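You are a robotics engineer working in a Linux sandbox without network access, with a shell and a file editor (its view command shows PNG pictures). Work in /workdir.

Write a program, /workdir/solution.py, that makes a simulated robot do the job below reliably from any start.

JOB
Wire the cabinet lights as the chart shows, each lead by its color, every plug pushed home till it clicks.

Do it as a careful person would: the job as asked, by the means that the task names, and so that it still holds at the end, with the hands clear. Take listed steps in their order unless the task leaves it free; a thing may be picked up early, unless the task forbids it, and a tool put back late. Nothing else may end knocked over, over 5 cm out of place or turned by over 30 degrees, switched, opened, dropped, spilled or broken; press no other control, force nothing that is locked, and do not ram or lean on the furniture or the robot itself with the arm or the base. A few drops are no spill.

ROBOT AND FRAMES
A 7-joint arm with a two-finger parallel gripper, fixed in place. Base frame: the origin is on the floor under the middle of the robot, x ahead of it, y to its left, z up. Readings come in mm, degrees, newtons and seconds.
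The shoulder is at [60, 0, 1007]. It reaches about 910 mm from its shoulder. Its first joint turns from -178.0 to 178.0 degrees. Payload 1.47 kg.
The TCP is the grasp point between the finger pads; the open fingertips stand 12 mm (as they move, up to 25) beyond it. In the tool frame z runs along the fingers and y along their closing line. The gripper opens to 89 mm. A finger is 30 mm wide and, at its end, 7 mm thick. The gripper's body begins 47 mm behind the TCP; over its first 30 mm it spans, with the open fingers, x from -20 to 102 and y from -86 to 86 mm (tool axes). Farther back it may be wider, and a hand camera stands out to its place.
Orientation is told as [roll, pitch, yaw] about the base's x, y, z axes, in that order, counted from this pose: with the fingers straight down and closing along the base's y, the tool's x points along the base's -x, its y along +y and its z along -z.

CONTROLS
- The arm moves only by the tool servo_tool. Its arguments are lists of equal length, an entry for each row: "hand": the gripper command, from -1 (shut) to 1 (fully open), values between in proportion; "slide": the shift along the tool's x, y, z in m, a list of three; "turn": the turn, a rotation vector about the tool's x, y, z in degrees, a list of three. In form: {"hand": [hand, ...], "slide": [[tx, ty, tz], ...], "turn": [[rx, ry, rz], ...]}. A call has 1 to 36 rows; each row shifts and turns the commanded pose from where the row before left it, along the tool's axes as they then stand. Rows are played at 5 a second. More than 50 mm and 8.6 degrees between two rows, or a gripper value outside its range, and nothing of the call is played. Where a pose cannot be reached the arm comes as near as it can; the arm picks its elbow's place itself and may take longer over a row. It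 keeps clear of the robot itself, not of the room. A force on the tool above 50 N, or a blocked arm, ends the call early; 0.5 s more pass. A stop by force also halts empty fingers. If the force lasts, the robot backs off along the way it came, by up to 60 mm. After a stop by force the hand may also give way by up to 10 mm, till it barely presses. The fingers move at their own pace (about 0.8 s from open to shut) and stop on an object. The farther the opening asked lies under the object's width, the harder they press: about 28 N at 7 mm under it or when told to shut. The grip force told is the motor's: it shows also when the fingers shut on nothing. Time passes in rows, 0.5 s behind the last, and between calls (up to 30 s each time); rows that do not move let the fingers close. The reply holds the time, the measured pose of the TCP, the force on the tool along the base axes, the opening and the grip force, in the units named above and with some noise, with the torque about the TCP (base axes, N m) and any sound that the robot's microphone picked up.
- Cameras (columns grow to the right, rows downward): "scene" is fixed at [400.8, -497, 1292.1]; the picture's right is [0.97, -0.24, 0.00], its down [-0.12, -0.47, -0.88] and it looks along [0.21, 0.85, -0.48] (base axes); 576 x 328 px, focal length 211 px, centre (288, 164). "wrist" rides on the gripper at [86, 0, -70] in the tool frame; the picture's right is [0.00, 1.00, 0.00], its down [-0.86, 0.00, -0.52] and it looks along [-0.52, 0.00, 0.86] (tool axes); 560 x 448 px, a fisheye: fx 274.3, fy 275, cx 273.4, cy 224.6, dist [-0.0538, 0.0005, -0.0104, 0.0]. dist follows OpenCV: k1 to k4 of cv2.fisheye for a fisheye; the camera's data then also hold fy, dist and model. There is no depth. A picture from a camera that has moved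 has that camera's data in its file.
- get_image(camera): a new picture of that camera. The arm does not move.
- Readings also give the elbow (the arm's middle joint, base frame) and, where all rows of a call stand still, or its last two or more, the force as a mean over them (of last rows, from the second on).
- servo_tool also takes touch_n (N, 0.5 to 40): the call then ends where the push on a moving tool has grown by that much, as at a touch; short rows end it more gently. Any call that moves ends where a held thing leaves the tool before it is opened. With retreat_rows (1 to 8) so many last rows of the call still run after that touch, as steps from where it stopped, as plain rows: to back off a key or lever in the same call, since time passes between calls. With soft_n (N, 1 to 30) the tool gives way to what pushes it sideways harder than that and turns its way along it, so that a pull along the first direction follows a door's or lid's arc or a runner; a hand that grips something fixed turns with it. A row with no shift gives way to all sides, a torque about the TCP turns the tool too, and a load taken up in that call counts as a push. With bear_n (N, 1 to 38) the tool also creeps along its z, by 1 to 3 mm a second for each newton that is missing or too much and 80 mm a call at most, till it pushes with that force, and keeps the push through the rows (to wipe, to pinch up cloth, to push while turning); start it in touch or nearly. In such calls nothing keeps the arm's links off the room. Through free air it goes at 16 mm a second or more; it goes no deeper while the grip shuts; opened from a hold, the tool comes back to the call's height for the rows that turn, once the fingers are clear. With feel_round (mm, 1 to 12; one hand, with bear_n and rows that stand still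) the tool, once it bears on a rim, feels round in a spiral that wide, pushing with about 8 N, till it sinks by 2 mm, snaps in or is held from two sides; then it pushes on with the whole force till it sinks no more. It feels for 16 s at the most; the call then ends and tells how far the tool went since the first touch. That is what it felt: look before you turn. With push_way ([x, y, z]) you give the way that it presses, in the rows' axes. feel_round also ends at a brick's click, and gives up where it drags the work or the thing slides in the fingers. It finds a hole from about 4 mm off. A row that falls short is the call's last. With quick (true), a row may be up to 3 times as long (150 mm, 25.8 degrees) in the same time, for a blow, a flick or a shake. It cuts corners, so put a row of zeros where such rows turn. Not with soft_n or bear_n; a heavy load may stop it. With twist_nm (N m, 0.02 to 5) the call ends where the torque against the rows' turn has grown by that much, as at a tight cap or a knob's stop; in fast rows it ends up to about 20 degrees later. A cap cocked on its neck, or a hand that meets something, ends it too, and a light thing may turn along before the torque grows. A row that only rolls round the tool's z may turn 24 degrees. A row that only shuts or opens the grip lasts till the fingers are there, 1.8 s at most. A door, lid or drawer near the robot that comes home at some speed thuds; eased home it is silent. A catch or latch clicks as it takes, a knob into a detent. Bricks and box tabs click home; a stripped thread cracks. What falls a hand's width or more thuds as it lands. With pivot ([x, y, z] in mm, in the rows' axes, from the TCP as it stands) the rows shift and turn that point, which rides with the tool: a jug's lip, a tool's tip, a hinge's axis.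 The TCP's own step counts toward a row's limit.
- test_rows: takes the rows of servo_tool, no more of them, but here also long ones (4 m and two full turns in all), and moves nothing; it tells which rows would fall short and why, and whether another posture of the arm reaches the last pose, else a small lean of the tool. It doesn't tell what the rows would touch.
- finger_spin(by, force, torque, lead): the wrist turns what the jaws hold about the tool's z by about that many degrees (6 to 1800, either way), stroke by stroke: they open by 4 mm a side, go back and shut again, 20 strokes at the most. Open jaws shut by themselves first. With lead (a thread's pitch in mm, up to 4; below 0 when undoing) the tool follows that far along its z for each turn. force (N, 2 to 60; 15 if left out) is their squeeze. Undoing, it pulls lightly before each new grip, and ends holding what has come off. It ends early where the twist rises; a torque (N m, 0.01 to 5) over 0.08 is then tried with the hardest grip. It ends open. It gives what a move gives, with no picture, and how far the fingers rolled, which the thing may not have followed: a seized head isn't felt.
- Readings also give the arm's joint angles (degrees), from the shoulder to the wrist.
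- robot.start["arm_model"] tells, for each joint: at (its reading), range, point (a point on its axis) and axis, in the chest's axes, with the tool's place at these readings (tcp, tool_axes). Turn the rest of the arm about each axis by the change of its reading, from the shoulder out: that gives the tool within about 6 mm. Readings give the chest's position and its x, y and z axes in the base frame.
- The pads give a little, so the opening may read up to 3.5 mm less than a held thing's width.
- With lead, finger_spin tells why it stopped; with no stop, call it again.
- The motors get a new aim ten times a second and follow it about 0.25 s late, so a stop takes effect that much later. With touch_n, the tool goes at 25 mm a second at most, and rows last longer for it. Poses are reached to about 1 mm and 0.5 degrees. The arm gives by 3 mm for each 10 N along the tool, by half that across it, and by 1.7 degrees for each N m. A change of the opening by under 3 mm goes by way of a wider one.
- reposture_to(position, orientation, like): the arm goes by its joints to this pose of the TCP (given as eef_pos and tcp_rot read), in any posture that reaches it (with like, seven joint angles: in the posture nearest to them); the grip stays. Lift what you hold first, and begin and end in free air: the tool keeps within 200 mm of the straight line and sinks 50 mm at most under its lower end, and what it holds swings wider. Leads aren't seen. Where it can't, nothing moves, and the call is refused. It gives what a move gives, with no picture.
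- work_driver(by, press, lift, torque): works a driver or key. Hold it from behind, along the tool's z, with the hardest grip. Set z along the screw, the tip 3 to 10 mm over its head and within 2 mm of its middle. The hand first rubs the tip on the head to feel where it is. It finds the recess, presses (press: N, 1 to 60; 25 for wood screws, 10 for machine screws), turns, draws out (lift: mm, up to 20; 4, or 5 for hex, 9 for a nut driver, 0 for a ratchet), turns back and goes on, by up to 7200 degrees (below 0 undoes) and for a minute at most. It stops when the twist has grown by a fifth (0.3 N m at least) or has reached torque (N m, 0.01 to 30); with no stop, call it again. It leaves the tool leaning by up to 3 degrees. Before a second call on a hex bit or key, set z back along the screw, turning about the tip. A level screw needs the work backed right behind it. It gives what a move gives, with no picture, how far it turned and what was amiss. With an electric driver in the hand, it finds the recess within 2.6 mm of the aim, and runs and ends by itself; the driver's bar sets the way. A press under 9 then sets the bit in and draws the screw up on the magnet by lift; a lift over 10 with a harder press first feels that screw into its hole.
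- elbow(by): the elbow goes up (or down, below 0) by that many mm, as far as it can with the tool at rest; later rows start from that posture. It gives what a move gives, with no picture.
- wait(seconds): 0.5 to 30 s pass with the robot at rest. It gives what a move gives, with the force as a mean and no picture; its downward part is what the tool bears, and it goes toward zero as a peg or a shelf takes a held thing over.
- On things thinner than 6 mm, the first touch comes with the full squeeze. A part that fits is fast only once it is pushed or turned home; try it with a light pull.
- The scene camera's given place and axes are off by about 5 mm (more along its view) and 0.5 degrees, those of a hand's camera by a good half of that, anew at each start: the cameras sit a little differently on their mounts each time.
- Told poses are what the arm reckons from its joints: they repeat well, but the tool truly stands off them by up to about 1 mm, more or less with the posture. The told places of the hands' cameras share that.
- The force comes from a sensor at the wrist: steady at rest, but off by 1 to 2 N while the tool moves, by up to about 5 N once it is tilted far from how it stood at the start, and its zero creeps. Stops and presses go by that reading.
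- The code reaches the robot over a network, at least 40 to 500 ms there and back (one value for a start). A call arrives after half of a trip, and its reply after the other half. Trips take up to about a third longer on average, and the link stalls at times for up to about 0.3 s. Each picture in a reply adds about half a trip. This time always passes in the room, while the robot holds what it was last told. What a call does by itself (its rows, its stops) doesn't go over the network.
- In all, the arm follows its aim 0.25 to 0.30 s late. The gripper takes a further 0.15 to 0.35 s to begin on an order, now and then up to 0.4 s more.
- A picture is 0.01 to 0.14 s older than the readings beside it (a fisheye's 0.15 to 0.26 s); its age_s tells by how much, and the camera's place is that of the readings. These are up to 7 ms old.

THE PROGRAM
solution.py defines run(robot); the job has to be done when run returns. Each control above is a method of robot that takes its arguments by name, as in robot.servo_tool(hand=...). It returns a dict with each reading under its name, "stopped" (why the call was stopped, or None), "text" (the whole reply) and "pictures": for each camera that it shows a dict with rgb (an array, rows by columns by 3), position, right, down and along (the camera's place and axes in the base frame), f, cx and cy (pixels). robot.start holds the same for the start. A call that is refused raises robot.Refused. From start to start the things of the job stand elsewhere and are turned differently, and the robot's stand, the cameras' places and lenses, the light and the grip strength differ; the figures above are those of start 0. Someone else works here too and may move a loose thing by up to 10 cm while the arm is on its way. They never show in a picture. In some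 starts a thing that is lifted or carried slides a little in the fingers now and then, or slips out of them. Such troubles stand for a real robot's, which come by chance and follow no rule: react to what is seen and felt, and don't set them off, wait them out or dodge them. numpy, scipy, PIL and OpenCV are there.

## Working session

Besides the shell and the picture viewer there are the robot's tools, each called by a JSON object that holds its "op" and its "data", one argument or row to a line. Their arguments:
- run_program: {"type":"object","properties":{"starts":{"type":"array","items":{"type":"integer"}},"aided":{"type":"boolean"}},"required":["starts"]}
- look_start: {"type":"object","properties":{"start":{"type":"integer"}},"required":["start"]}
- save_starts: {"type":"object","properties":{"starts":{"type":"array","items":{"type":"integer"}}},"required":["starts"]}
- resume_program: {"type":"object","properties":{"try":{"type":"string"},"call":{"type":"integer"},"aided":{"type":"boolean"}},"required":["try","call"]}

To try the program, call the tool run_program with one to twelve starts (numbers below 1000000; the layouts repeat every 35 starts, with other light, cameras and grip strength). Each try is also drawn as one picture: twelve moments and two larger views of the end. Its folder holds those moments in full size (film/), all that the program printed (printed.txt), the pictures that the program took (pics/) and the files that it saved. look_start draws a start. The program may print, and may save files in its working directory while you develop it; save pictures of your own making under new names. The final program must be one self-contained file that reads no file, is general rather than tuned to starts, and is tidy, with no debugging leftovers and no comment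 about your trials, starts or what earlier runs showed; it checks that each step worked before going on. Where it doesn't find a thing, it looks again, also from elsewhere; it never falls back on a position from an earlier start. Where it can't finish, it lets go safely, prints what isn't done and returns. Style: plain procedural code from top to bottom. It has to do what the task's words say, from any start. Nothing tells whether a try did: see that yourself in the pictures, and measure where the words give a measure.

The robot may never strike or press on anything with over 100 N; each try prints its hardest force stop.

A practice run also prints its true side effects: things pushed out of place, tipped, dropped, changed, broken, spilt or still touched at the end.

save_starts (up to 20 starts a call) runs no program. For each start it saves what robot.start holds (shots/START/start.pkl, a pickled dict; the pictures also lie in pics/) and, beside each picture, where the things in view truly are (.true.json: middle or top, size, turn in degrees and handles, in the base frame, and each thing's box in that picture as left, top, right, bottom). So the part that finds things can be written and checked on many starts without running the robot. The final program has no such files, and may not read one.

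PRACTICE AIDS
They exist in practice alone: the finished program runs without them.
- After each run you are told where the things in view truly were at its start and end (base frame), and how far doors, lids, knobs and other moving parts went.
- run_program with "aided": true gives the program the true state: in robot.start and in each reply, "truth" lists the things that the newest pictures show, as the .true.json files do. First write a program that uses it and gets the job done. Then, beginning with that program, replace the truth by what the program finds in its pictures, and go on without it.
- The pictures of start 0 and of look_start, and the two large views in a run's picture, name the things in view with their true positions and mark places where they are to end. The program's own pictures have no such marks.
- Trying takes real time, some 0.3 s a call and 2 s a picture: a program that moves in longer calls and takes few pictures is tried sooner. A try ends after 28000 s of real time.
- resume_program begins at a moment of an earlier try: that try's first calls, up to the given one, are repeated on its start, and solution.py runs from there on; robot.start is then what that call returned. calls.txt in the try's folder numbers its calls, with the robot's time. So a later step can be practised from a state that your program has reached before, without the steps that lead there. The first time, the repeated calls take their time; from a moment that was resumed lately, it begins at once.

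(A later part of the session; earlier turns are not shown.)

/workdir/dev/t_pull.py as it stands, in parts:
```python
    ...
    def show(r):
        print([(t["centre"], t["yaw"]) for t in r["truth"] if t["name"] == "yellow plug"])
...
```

{"op": "run_program", "data": {
  "starts": [849557,252316,169729,539397,934193,883397,199560,873871,87790,542810,447124,553309]
}}

```text
start 849557: the program ran to its end; ended at 391 s after 207 calls; force stops 0; side effects: none; picture: runs/032_start849557/film.png
truly, at the start (base frame, mm): red lead middle [258.0, 451.0, 743.0]; red plug middle [263.0, 573.0, 747.0], turned -35.0 degrees; red plug middle [372.0, 498.0, 747.0], turned -35.0 degrees; green lead middle [380.0, 306.0, 744.0]; green plug middle [365.0, 430.0, 747.0], turned -25.0 degrees; green plug middle [485.0, 374.0, 747.0], turned -25.0 degrees; yellow lead middle [446.0, 229.0, 743.0]; yellow plug middle [409.0, 346.0, 747.0], turned -15.0 degrees; yellow plug middle [537.0, 312.0, 747.0], turned -15.0 degrees; blue lead middle [623.0, 65.0, 743.0]; blue plug middle [660.0, 182.0, 747.0], turned -50.0 degrees; blue plug middle [745.0, 81.0, 747.0], turned -50.0 degrees
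truly, at the end (base frame, mm): red lead middle [349.0, 469.0, 756.0]; red plug middle [340.0, 609.0, 776.0], turned -45.0 degrees; red plug middle [489.0, 461.0, 776.0], turned -45.0 degrees; green lead middle [435.0, 393.0, 761.0]; green plug middle [423.0, 530.0, 776.0], turned -45.0 degrees; green plug middle [519.0, 434.0, 776.0], turned -45.0 degrees; yellow lead middle [528.0, 284.0, 756.0]; yellow plug middle [574.0, 376.0, 776.0], turned -45.0 degrees; yellow plug middle [648.0, 302.0, 776.0], turned -45.0 degrees; blue lead middle [604.0, 251.0, 768.0]; blue plug middle [546.0, 404.0, 776.0], turned -45.0 degrees; blue plug middle [758.0, 192.0, 776.0], turned -45.0 degrees; wiring chart middle [663.0, 657.0, 873.0], turned -51.0 degrees
All eight plugs are home.

start 252316: the program ran to its end; ended at 422 s after 211 calls; force stops 0; side effects: none; picture: runs/032_start252316/film.png
truly, at the start (base frame, mm): red lead middle [271.0, 370.0, 743.0]; red plug middle [347.0, 467.0, 747.0], turned -70.0 degrees; red plug middle [391.0, 343.0, 747.0], turned -70.0 degrees; green lead middle [359.0, 322.0, 743.0]; green plug middle [378.0, 440.0, 747.0], turned -38.0 degrees; green plug middle [482.0, 358.0, 747.0], turned -38.0 degrees; yellow lead middle [375.0, 139.0, 742.0]; yellow plug middle [393.0, 260.0, 747.0], turned -41.0 degrees; yellow plug middle [492.0, 173.0, 747.0], turned -41.0 degrees; blue lead middle [550.0, 30.0, 743.0]; blue plug middle [541.0, 152.0, 747.0], turned -28.0 degrees; blue plug middle [657.0, 89.0, 747.0], turned -28.0 degrees; wiring chart middle [690.0, 587.0, 873.0], turned -53.0 degrees
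truly, at the end (base frame, mm): red lead middle [349.0, 399.0, 756.0]; red plug middle [341.0, 539.0, 776.0], turned -45.0 degrees; red plug middle [489.0, 390.0, 776.0], turned -45.0 degrees; green lead middle [393.0, 344.0, 758.0]; green plug middle [424.0, 459.0, 776.0], turned -45.0 degrees; green plug middle [519.0, 363.0, 776.0], turned -45.0 degrees; yellow lead middle [538.0, 197.0, 756.0]; yellow plug middle [574.0, 305.0, 776.0], turned -45.0 degrees; yellow plug middle [648.0, 231.0, 776.0], turned -45.0 degrees; blue lead middle [604.0, 180.0, 768.0]; blue plug middle [546.0, 334.0, 776.0], turned -45.0 degrees; blue plug middle [758.0, 121.0, 776.0], turned -45.0 degrees; wiring chart middle [690.0, 587.0, 873.0], turned -53.0 degrees
All eight plugs are home.

start 169729: the program ran to its end; ended at 343 s after 189 calls; force stops 0; side effects: none; picture: runs/032_start169729/film.png
truly, at the start (base frame, mm): red lead middle [164.0, 500.0, 743.0]; red plug middle [237.0, 599.0, 747.0], turned -69.0 degrees; red plug middle [285.0, 476.0, 747.0], turned -69.0 degrees; green lead middle [379.0, 303.0, 743.0]; green plug middle [395.0, 427.0, 747.0], turned -39.0 degrees; green plug middle [497.0, 343.0, 747.0], turned -39.0 degrees; yellow lead middle [417.0, 310.0, 744.0]; yellow plug middle [489.0, 411.0, 747.0], turned -71.0 degrees; yellow plug middle [533.0, 287.0, 747.0], turned -71.0 degrees; blue lead middle [398.0, 158.0, 738.0]; blue plug middle [463.0, 261.0, 747.0], turned -65.0 degrees; blue plug middle [520.0, 142.0, 747.0], turned -65.0 degrees
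truly, at the end (base frame, mm): red lead middle [313.0, 505.0, 759.0]; red plug middle [305.0, 645.0, 776.0], turned -45.0 degrees; red plug middle [454.0, 496.0, 776.0], turned -45.0 degrees; green lead middle [386.0, 431.0, 758.0]; green plug middle [388.0, 565.0, 776.0], turned -45.0 degrees; green plug middle [484.0, 469.0, 776.0], turned -45.0 degrees; yellow lead middle [490.0, 330.0, 760.0]; yellow plug middle [539.0, 411.0, 776.0], turned -45.0 degrees; yellow plug middle [613.0, 337.0, 776.0], turned -45.0 degrees; blue lead middle [568.0, 285.0, 768.0]; blue plug middle [510.0, 440.0, 776.0], turned -45.0 degrees; blue plug middle [722.0, 227.0, 776.0], turned -45.0 degrees; wiring chart middle [663.0, 684.0, 873.0], turned -60.0 degrees
All eight plugs are home.

start 539397: the program ran to its end; ended at 435 s after 227 calls; force stops 0; side effects: none; picture: runs/032_start539397/film.png
truly, at the start (base frame, mm): red lead middle [99.0, 541.0, 743.0]; red plug middle [188.0, 625.0, 747.0], turned -79.0 degrees; red plug middle [212.0, 496.0, 747.0], turned -79.0 degrees; green lead middle [301.0, 348.0, 744.0]; green plug middle [329.0, 472.0, 747.0], turned -46.0 degrees; green plug middle [420.0, 375.0, 747.0], turned -44.0 degrees; yellow lead middle [303.0, 346.0, 743.0]; yellow plug middle [384.0, 442.0, 747.0], turned -72.0 degrees; yellow plug middle [419.0, 314.0, 747.0], turned -72.0 degrees; blue lead middle [516.0, 52.0, 743.0]; blue plug middle [551.0, 169.0, 747.0], turned -49.0 degrees; blue plug middle [638.0, 69.0, 747.0], turned -49.0 degrees; leg socket middle [704.0, -95.0, 758.0], turned -45.0 degrees; leg tube middle [774.0, -25.0, 791.0], turned -45.0 degrees
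truly, at the end (base frame, mm): red lead middle [278.0, 468.0, 759.0]; red plug middle [270.0, 609.0, 776.0], turned -45.0 degrees; red plug middle [418.0, 461.0, 776.0], turned -45.0 degrees; green lead middle [327.0, 410.0, 757.0]; green plug middle [353.0, 530.0, 776.0], turned -45.0 degrees; green plug middle [448.0, 434.0, 776.0], turned -45.0 degrees; yellow lead middle [451.0, 289.0, 756.0]; yellow plug middle [502.0, 377.0, 776.0], turned -49.0 degrees; yellow plug middle [577.0, 302.0, 776.0], turned -48.0 degrees; blue lead middle [533.0, 250.0, 766.0]; blue plug middle [475.0, 404.0, 776.0], turned -45.0 degrees; blue plug middle [687.0, 192.0, 776.0], turned -45.0 degrees; wiring chart middle [722.0, 566.0, 873.0], turned -43.0 degrees
All eight plugs are home.

start 934193: the program ran to its end; ended at 380 s after 194 calls; force stops 0; side effects: none; picture: runs/032_start934193/film.png
truly, at the start (base frame, mm): red lead middle [163.0, 416.0, 743.0]; red plug middle [202.0, 532.0, 747.0], turned -51.0 degrees; red plug middle [285.0, 429.0, 747.0], turned -51.0 degrees; green lead middle [426.0, 234.0, 743.0]; green plug middle [429.0, 359.0, 747.0], turned -33.0 degrees; green plug middle [539.0, 286.0, 747.0], turned -33.0 degrees; yellow lead middle [417.0, 166.0, 744.0]; yellow plug middle [462.0, 280.0, 747.0], turned -53.0 degrees; yellow plug middle [540.0, 173.0, 747.0], turned -55.0 degrees; blue lead middle [584.0, 40.0, 743.0]; blue plug middle [623.0, 157.0, 747.0], turned -51.0 degrees; blue plug middle [706.0, 54.0, 747.0], turned -51.0 degrees
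truly, at the end (base frame, mm): red lead middle [314.0, 434.0, 756.0]; red plug middle [305.0, 574.0, 776.0], turned -45.0 degrees; red plug middle [454.0, 426.0, 776.0], turned -45.0 degrees; green lead middle [376.0, 365.0, 757.0]; green plug middle [388.0, 494.0, 776.0], turned -45.0 degrees; green plug middle [484.0, 399.0, 776.0], turned -45.0 degrees; yellow lead middle [486.0, 272.0, 761.0]; yellow plug middle [539.0, 341.0, 776.0], turned -45.0 degrees; yellow plug middle [613.0, 266.0, 776.0], turned -45.0 degrees; blue lead middle [568.0, 215.0, 767.0]; blue plug middle [510.0, 369.0, 776.0], turned -45.0 degrees; blue plug middle [722.0, 157.0, 776.0], turned -45.0 degrees; wiring chart middle [634.0, 631.0, 873.0], turned -34.0 degrees
All eight plugs are home.

start 883397: the program ran to its end; ended at 405 s after 225 calls; force stops 0; side effects: none; picture: runs/032_start883397/film.png
truly, at the start (base frame, mm): red lead middle [270.0, 360.0, 743.0]; red plug middle [315.0, 474.0, 747.0], turned -54.0 degrees; red plug middle [393.0, 367.0, 747.0], turned -54.0 degrees; green lead middle [444.0, 283.0, 744.0]; green plug middle [473.0, 398.0, 747.0], turned -42.0 degrees; green plug middle [572.0, 311.0, 747.0], turned -42.0 degrees; yellow lead middle [518.0, 197.0, 743.0]; yellow plug middle [492.0, 317.0, 747.0], turned -20.0 degrees; yellow plug middle [616.0, 271.0, 747.0], turned -20.0 degrees; blue lead middle [459.0, 113.0, 741.0]; blue plug middle [488.0, 232.0, 747.0], turned -46.0 degrees; blue plug middle [579.0, 137.0, 747.0], turned -46.0 degrees
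truly, at the end (base frame, mm): red lead middle [349.0, 470.0, 756.0]; red plug middle [340.0, 609.0, 776.0], turned -45.0 degrees; red plug middle [489.0, 461.0, 776.0], turned -45.0 degrees; green lead middle [390.0, 417.0, 759.0]; green plug middle [519.0, 434.0, 776.0], turned -45.0 degrees; yellow lead middle [540.0, 264.0, 756.0]; yellow plug middle [574.0, 376.0, 776.0], turned -44.0 degrees; yellow plug middle [648.0, 302.0, 776.0], turned -45.0 degrees; blue lead middle [603.0, 250.0, 768.0]; blue plug middle [546.0, 404.0, 776.0], turned -45.0 degrees; blue plug middle [758.0, 192.0, 776.0], turned -45.0 degrees; wiring chart middle [777.0, 555.0, 873.0], turned -57.0 degrees
All eight plugs are home.

start 199560: the program ran to its end; ended at 421 s after 209 calls; force stops 0; side effects: none; picture: runs/032_start199560/film.png
truly, at the start (base frame, mm): red lead middle [362.0, 315.0, 743.0]; red plug middle [398.0, 433.0, 747.0], turned -49.0 degrees; red plug middle [483.0, 332.0, 747.0], turned -50.0 degrees; green lead middle [365.0, 241.0, 744.0]; green plug middle [382.0, 363.0, 747.0], turned -41.0 degrees; green plug middle [485.0, 279.0, 747.0], turned -41.0 degrees; yellow lead middle [517.0, 54.0, 743.0]; yellow plug middle [490.0, 174.0, 747.0], turned -20.0 degrees; yellow plug middle [614.0, 128.0, 747.0], turned -20.0 degrees; blue lead middle [768.0, -53.0, 743.0]; blue plug middle [732.0, 65.0, 747.0], turned -16.0 degrees; blue plug middle [859.0, 29.0, 747.0], turned -16.0 degrees; wiring chart middle [765.0, 443.0, 873.0], turned -41.0 degrees
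truly, at the end (base frame, mm): red lead middle [384.0, 364.0, 757.0]; red plug middle [376.0, 503.0, 776.0], turned -45.0 degrees; red plug middle [524.0, 355.0, 776.0], turned -45.0 degrees; green lead middle [433.0, 303.0, 758.0]; green plug middle [459.0, 424.0, 776.0], turned -45.0 degrees; green plug middle [554.0, 328.0, 776.0], turned -45.0 degrees; yellow lead middle [573.0, 162.0, 756.0]; yellow plug middle [609.0, 270.0, 776.0], turned -45.0 degrees; yellow plug middle [684.0, 196.0, 776.0], turned -45.0 degrees; blue lead middle [639.0, 144.0, 768.0]; blue plug middle [581.0, 298.0, 776.0], turned -45.0 degrees; blue plug middle [793.0, 86.0, 776.0], turned -45.0 degrees; wiring chart middle [765.0, 443.0, 873.0], turned -41.0 degrees
All eight plugs are home.

start 873871: the program ran to its end; ended at 376 s after 209 calls; force stops 0; side effects: none; picture: runs/032_start873871/film.png
truly, at the start (base frame, mm): red lead middle [122.0, 528.0, 743.0]; red plug middle [160.0, 644.0, 747.0], turned -51.0 degrees; red plug middle [244.0, 542.0, 747.0], turned -51.0 degrees; green lead middle [334.0, 227.0, 744.0]; green plug middle [354.0, 349.0, 747.0], turned -40.0 degrees; green plug middle [455.0, 265.0, 747.0], turned -46.0 degrees; yellow lead middle [357.0, 247.0, 743.0]; yellow plug middle [425.0, 349.0, 747.0], turned -66.0 degrees; yellow plug middle [478.0, 227.0, 747.0], turned -64.0 degrees; blue lead middle [509.0, 76.0, 743.0]; blue plug middle [542.0, 194.0, 747.0], turned -48.0 degrees; blue plug middle [630.0, 96.0, 747.0], turned -48.0 degrees; wiring chart middle [533.0, 604.0, 873.0], turned -41.0 degrees
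truly, at the end (base frame, mm): red lead middle [242.0, 433.0, 760.0]; red plug middle [234.0, 574.0, 776.0], turned -45.0 degrees; red plug middle [383.0, 425.0, 776.0], turned -45.0 degrees; green lead middle [292.0, 374.0, 757.0]; green plug middle [318.0, 494.0, 776.0], turned -45.0 degrees; green plug middle [413.0, 399.0, 776.0], turned -45.0 degrees; yellow lead middle [432.0, 233.0, 756.0]; yellow plug middle [468.0, 341.0, 776.0], turned -45.0 degrees; yellow plug middle [542.0, 266.0, 776.0], turned -45.0 degrees; blue lead middle [497.0, 215.0, 768.0]; blue plug middle [440.0, 369.0, 776.0], turned -45.0 degrees; blue plug middle [652.0, 157.0, 776.0], turned -45.0 degrees; wiring chart middle [533.0, 604.0, 873.0], turned -41.0 degrees
All eight plugs are home.

start 87790: the program ran to its end; ended at 333 s after 189 calls; force stops 0; side effects: none; picture: runs/032_start87790/film.png
truly, at the start (base frame, mm): red lead middle [162.0, 452.0, 743.0]; red plug middle [188.0, 572.0, 747.0], turned -45.0 degrees; red plug middle [282.0, 479.0, 747.0], turned -45.0 degrees; green lead middle [400.0, 283.0, 744.0]; green plug middle [474.0, 384.0, 747.0], turned -68.0 degrees; green plug middle [523.0, 261.0, 747.0], turned -68.0 degrees; yellow lead middle [408.0, 186.0, 743.0]; yellow plug middle [441.0, 304.0, 747.0], turned -48.0 degrees; yellow plug middle [529.0, 205.0, 747.0], turned -48.0 degrees; blue lead middle [619.0, 59.0, 743.0]; blue plug middle [610.0, 182.0, 747.0], turned -28.0 degrees; blue plug middle [727.0, 119.0, 747.0], turned -28.0 degrees
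truly, at the end (base frame, mm): red lead middle [314.0, 434.0, 756.0]; red plug middle [305.0, 574.0, 776.0], turned -45.0 degrees; red plug middle [454.0, 426.0, 776.0], turned -45.0 degrees; green lead middle [362.0, 374.0, 758.0]; green plug middle [388.0, 494.0, 776.0], turned -45.0 degrees; green plug middle [484.0, 399.0, 776.0], turned -45.0 degrees; yellow lead middle [502.0, 232.0, 756.0]; yellow plug middle [539.0, 341.0, 776.0], turned -45.0 degrees; yellow plug middle [613.0, 266.0, 776.0], turned -45.0 degrees; blue lead middle [568.0, 215.0, 768.0]; blue plug middle [510.0, 369.0, 776.0], turned -45.0 degrees; blue plug middle [722.0, 157.0, 776.0], turned -45.0 degrees; wiring chart middle [742.0, 544.0, 873.0], turned -39.0 degrees
All eight plugs are home.

start 542810: the program ran to its end; ended at 363 s after 195 calls; force stops 0; side effects: none; picture: runs/032_start542810/film.png
truly, at the start (base frame, mm): red lead middle [183.0, 419.0, 743.0]; red plug middle [239.0, 528.0, 747.0], turned -60.0 degrees; red plug middle [305.0, 414.0, 747.0], turned -60.0 degrees; green lead middle [392.0, 215.0, 744.0]; green plug middle [355.0, 337.0, 747.0], turned -15.0 degrees; green plug middle [482.0, 299.0, 747.0], turned -17.0 degrees; yellow lead middle [371.0, 170.0, 742.0]; yellow plug middle [407.0, 288.0, 747.0], turned -44.0 degrees; yellow plug middle [491.0, 190.0, 747.0], turned -48.0 degrees; blue lead middle [657.0, 11.0, 743.0]; blue plug middle [664.0, 133.0, 747.0], turned -36.0 degrees; blue plug middle [771.0, 55.0, 747.0], turned -36.0 degrees
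truly, at the end (base frame, mm): red lead middle [349.0, 398.0, 758.0]; red plug middle [341.0, 539.0, 776.0], turned -45.0 degrees; red plug middle [489.0, 390.0, 776.0], turned -45.0 degrees; green lead middle [412.0, 330.0, 757.0]; green plug middle [423.0, 459.0, 776.0], turned -45.0 degrees; green plug middle [519.0, 364.0, 776.0], turned -45.0 degrees; yellow lead middle [522.0, 237.0, 759.0]; yellow plug middle [574.0, 305.0, 776.0], turned -45.0 degrees; yellow plug middle [648.0, 231.0, 776.0], turned -45.0 degrees; blue lead middle [604.0, 180.0, 767.0]; blue plug middle [546.0, 334.0, 776.0], turned -45.0 degrees; blue plug middle [758.0, 122.0, 776.0], turned -45.0 degrees; wiring chart middle [746.0, 546.0, 873.0], turned -47.0 degrees
All eight plugs are home.

start 447124: the program ran to its end; ended at 419 s after 207 calls; force stops 0; side effects: none; picture: runs/032_start447124/film.png
truly, at the start (base frame, mm): red lead middle [87.0, 425.0, 741.0]; red plug middle [169.0, 516.0, 747.0], turned -74.0 degrees; red plug middle [204.0, 389.0, 747.0], turned -74.0 degrees; green lead middle [263.0, 430.0, 743.0]; green plug middle [283.0, 556.0, 747.0], turned -44.0 degrees; green plug middle [378.0, 465.0, 747.0], turned -44.0 degrees; yellow lead middle [396.0, 241.0, 743.0]; yellow plug middle [487.0, 324.0, 747.0], turned -80.0 degrees; yellow plug middle [509.0, 193.0, 747.0], turned -80.0 degrees; blue lead middle [401.0, 89.0, 739.0]; blue plug middle [451.0, 200.0, 747.0], turned -56.0 degrees; blue plug middle [523.0, 90.0, 747.0], turned -57.0 degrees; wiring chart middle [745.0, 525.0, 873.0], turned -33.0 degrees
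truly, at the end (base frame, mm): red lead middle [278.0, 469.0, 759.0]; red plug middle [270.0, 609.0, 776.0], turned -45.0 degrees; red plug middle [418.0, 461.0, 776.0], turned -45.0 degrees; green lead middle [332.0, 405.0, 757.0]; green plug middle [353.0, 530.0, 776.0], turned -45.0 degrees; green plug middle [448.0, 434.0, 776.0], turned -45.0 degrees; yellow lead middle [468.0, 266.0, 756.0]; yellow plug middle [503.0, 376.0, 776.0], turned -45.0 degrees; yellow plug middle [577.0, 302.0, 776.0], turned -45.0 degrees; blue lead middle [533.0, 250.0, 768.0]; blue plug middle [475.0, 404.0, 776.0], turned -45.0 degrees; blue plug middle [687.0, 192.0, 776.0], turned -45.0 degrees; wiring chart middle [745.0, 525.0, 873.0], turned -33.0 degrees
All eight plugs are home.

start 553309: the program ran to its end; ended at 425 s after 207 calls; force stops 0; side effects: none; picture: runs/032_start553309/film.png
truly, at the start (base frame, mm): red lead middle [100.0, 439.0, 742.0]; red plug middle [93.0, 561.0, 747.0], turned -29.0 degrees; red plug middle [208.0, 497.0, 747.0], turned -29.0 degrees; green lead middle [316.0, 271.0, 744.0]; green plug middle [343.0, 393.0, 747.0], turned -45.0 degrees; green plug middle [437.0, 300.0, 747.0], turned -45.0 degrees; yellow lead middle [297.0, 388.0, 743.0]; yellow plug middle [374.0, 484.0, 747.0], turned -71.0 degrees; yellow plug middle [416.0, 359.0, 747.0], turned -71.0 degrees; blue lead middle [503.0, 92.0, 743.0]; blue plug middle [537.0, 210.0, 747.0], turned -49.0 degrees
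truly, at the end (base frame, mm): red lead middle [242.0, 505.0, 759.0]; red plug middle [234.0, 645.0, 776.0], turned -45.0 degrees; red plug middle [383.0, 496.0, 776.0], turned -45.0 degrees; green lead middle [295.0, 442.0, 757.0]; green plug middle [317.0, 565.0, 776.0], turned -45.0 degrees; green plug middle [413.0, 470.0, 776.0], turned -45.0 degrees; yellow lead middle [430.0, 305.0, 756.0]; yellow plug middle [468.0, 411.0, 776.0], turned -45.0 degrees; yellow plug middle [542.0, 337.0, 776.0], turned -45.0 degrees; blue lead middle [497.0, 286.0, 767.0]; blue plug middle [440.0, 440.0, 776.0], turned -45.0 degrees; blue plug middle [652.0, 228.0, 776.0], turned -45.0 degrees; wiring chart middle [629.0, 684.0, 873.0], turned -42.0 degrees
All eight plugs are home.
```

```bash
cd /workdir && cp solution.py solution_final.py && cmp solution.py runs/032_start883397/solution.py && python3 - <<'E'
import cv2,glob,numpy as np
rows=[]
for r in ('032_start883397','032_start539397'):
    fs=sorted(glob.glob(f'runs/{r}/pics/*_wrist.png'))[-8:]
    ims=[cv2.imread(f)[110:350,70:490] for f in fs]
    rows+=[np.hstack(ims[:4]),np.hstack(ims[4:])]
cv2.imwrite('tmp/show.png',np.vstack(rows))
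E
```

```text
(no output)
```

View /workdir/tmp/show.png

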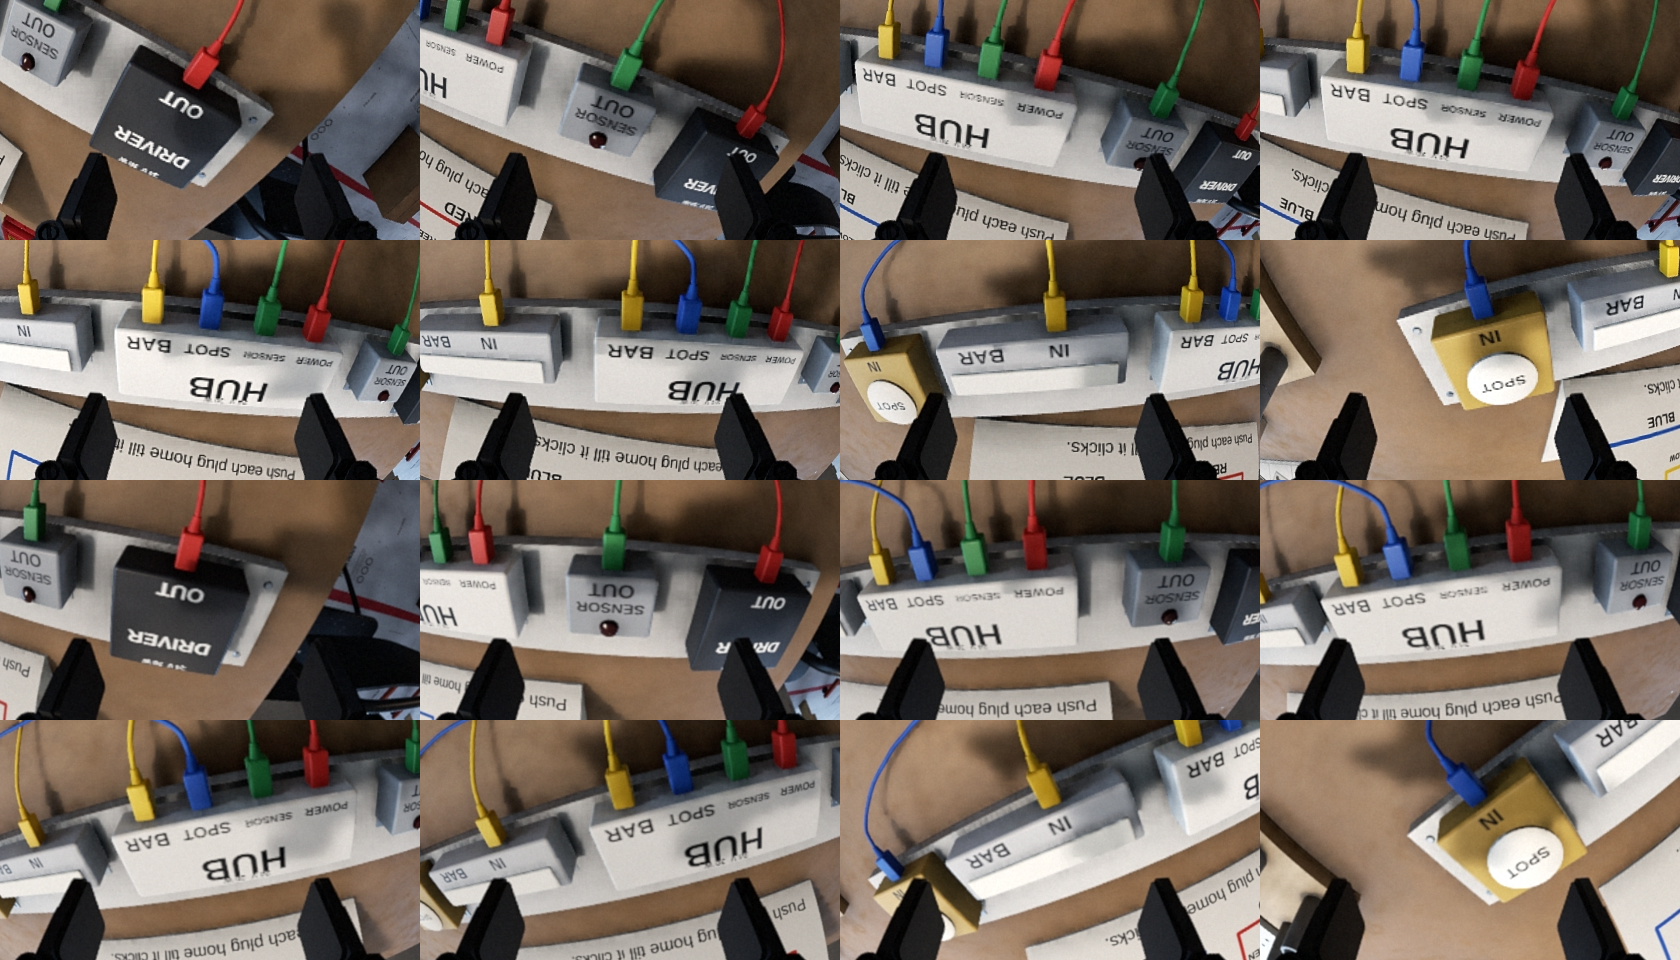

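View /workdir/runs/032_start883397/film.png

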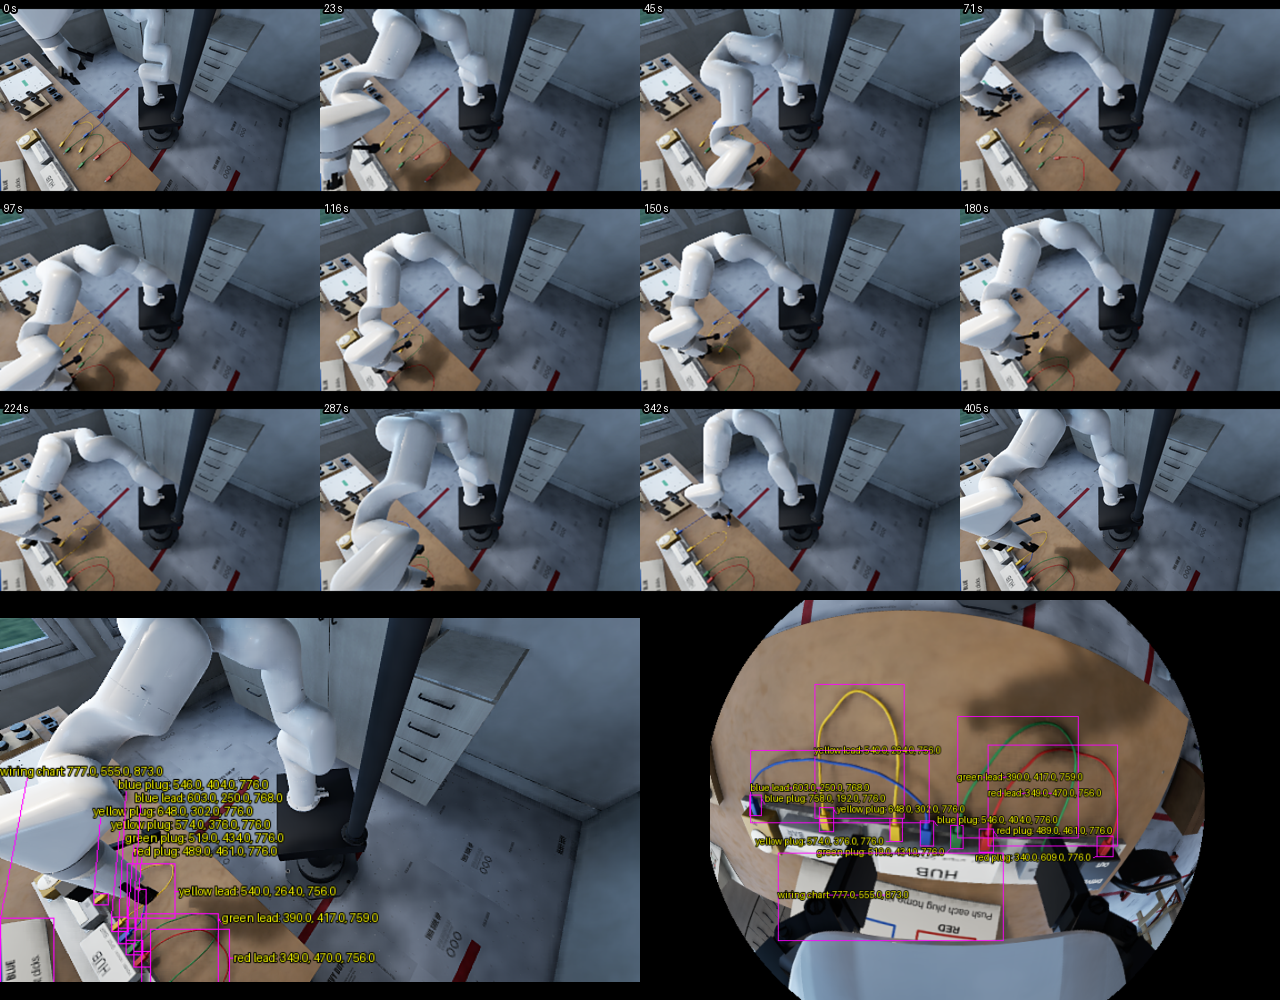

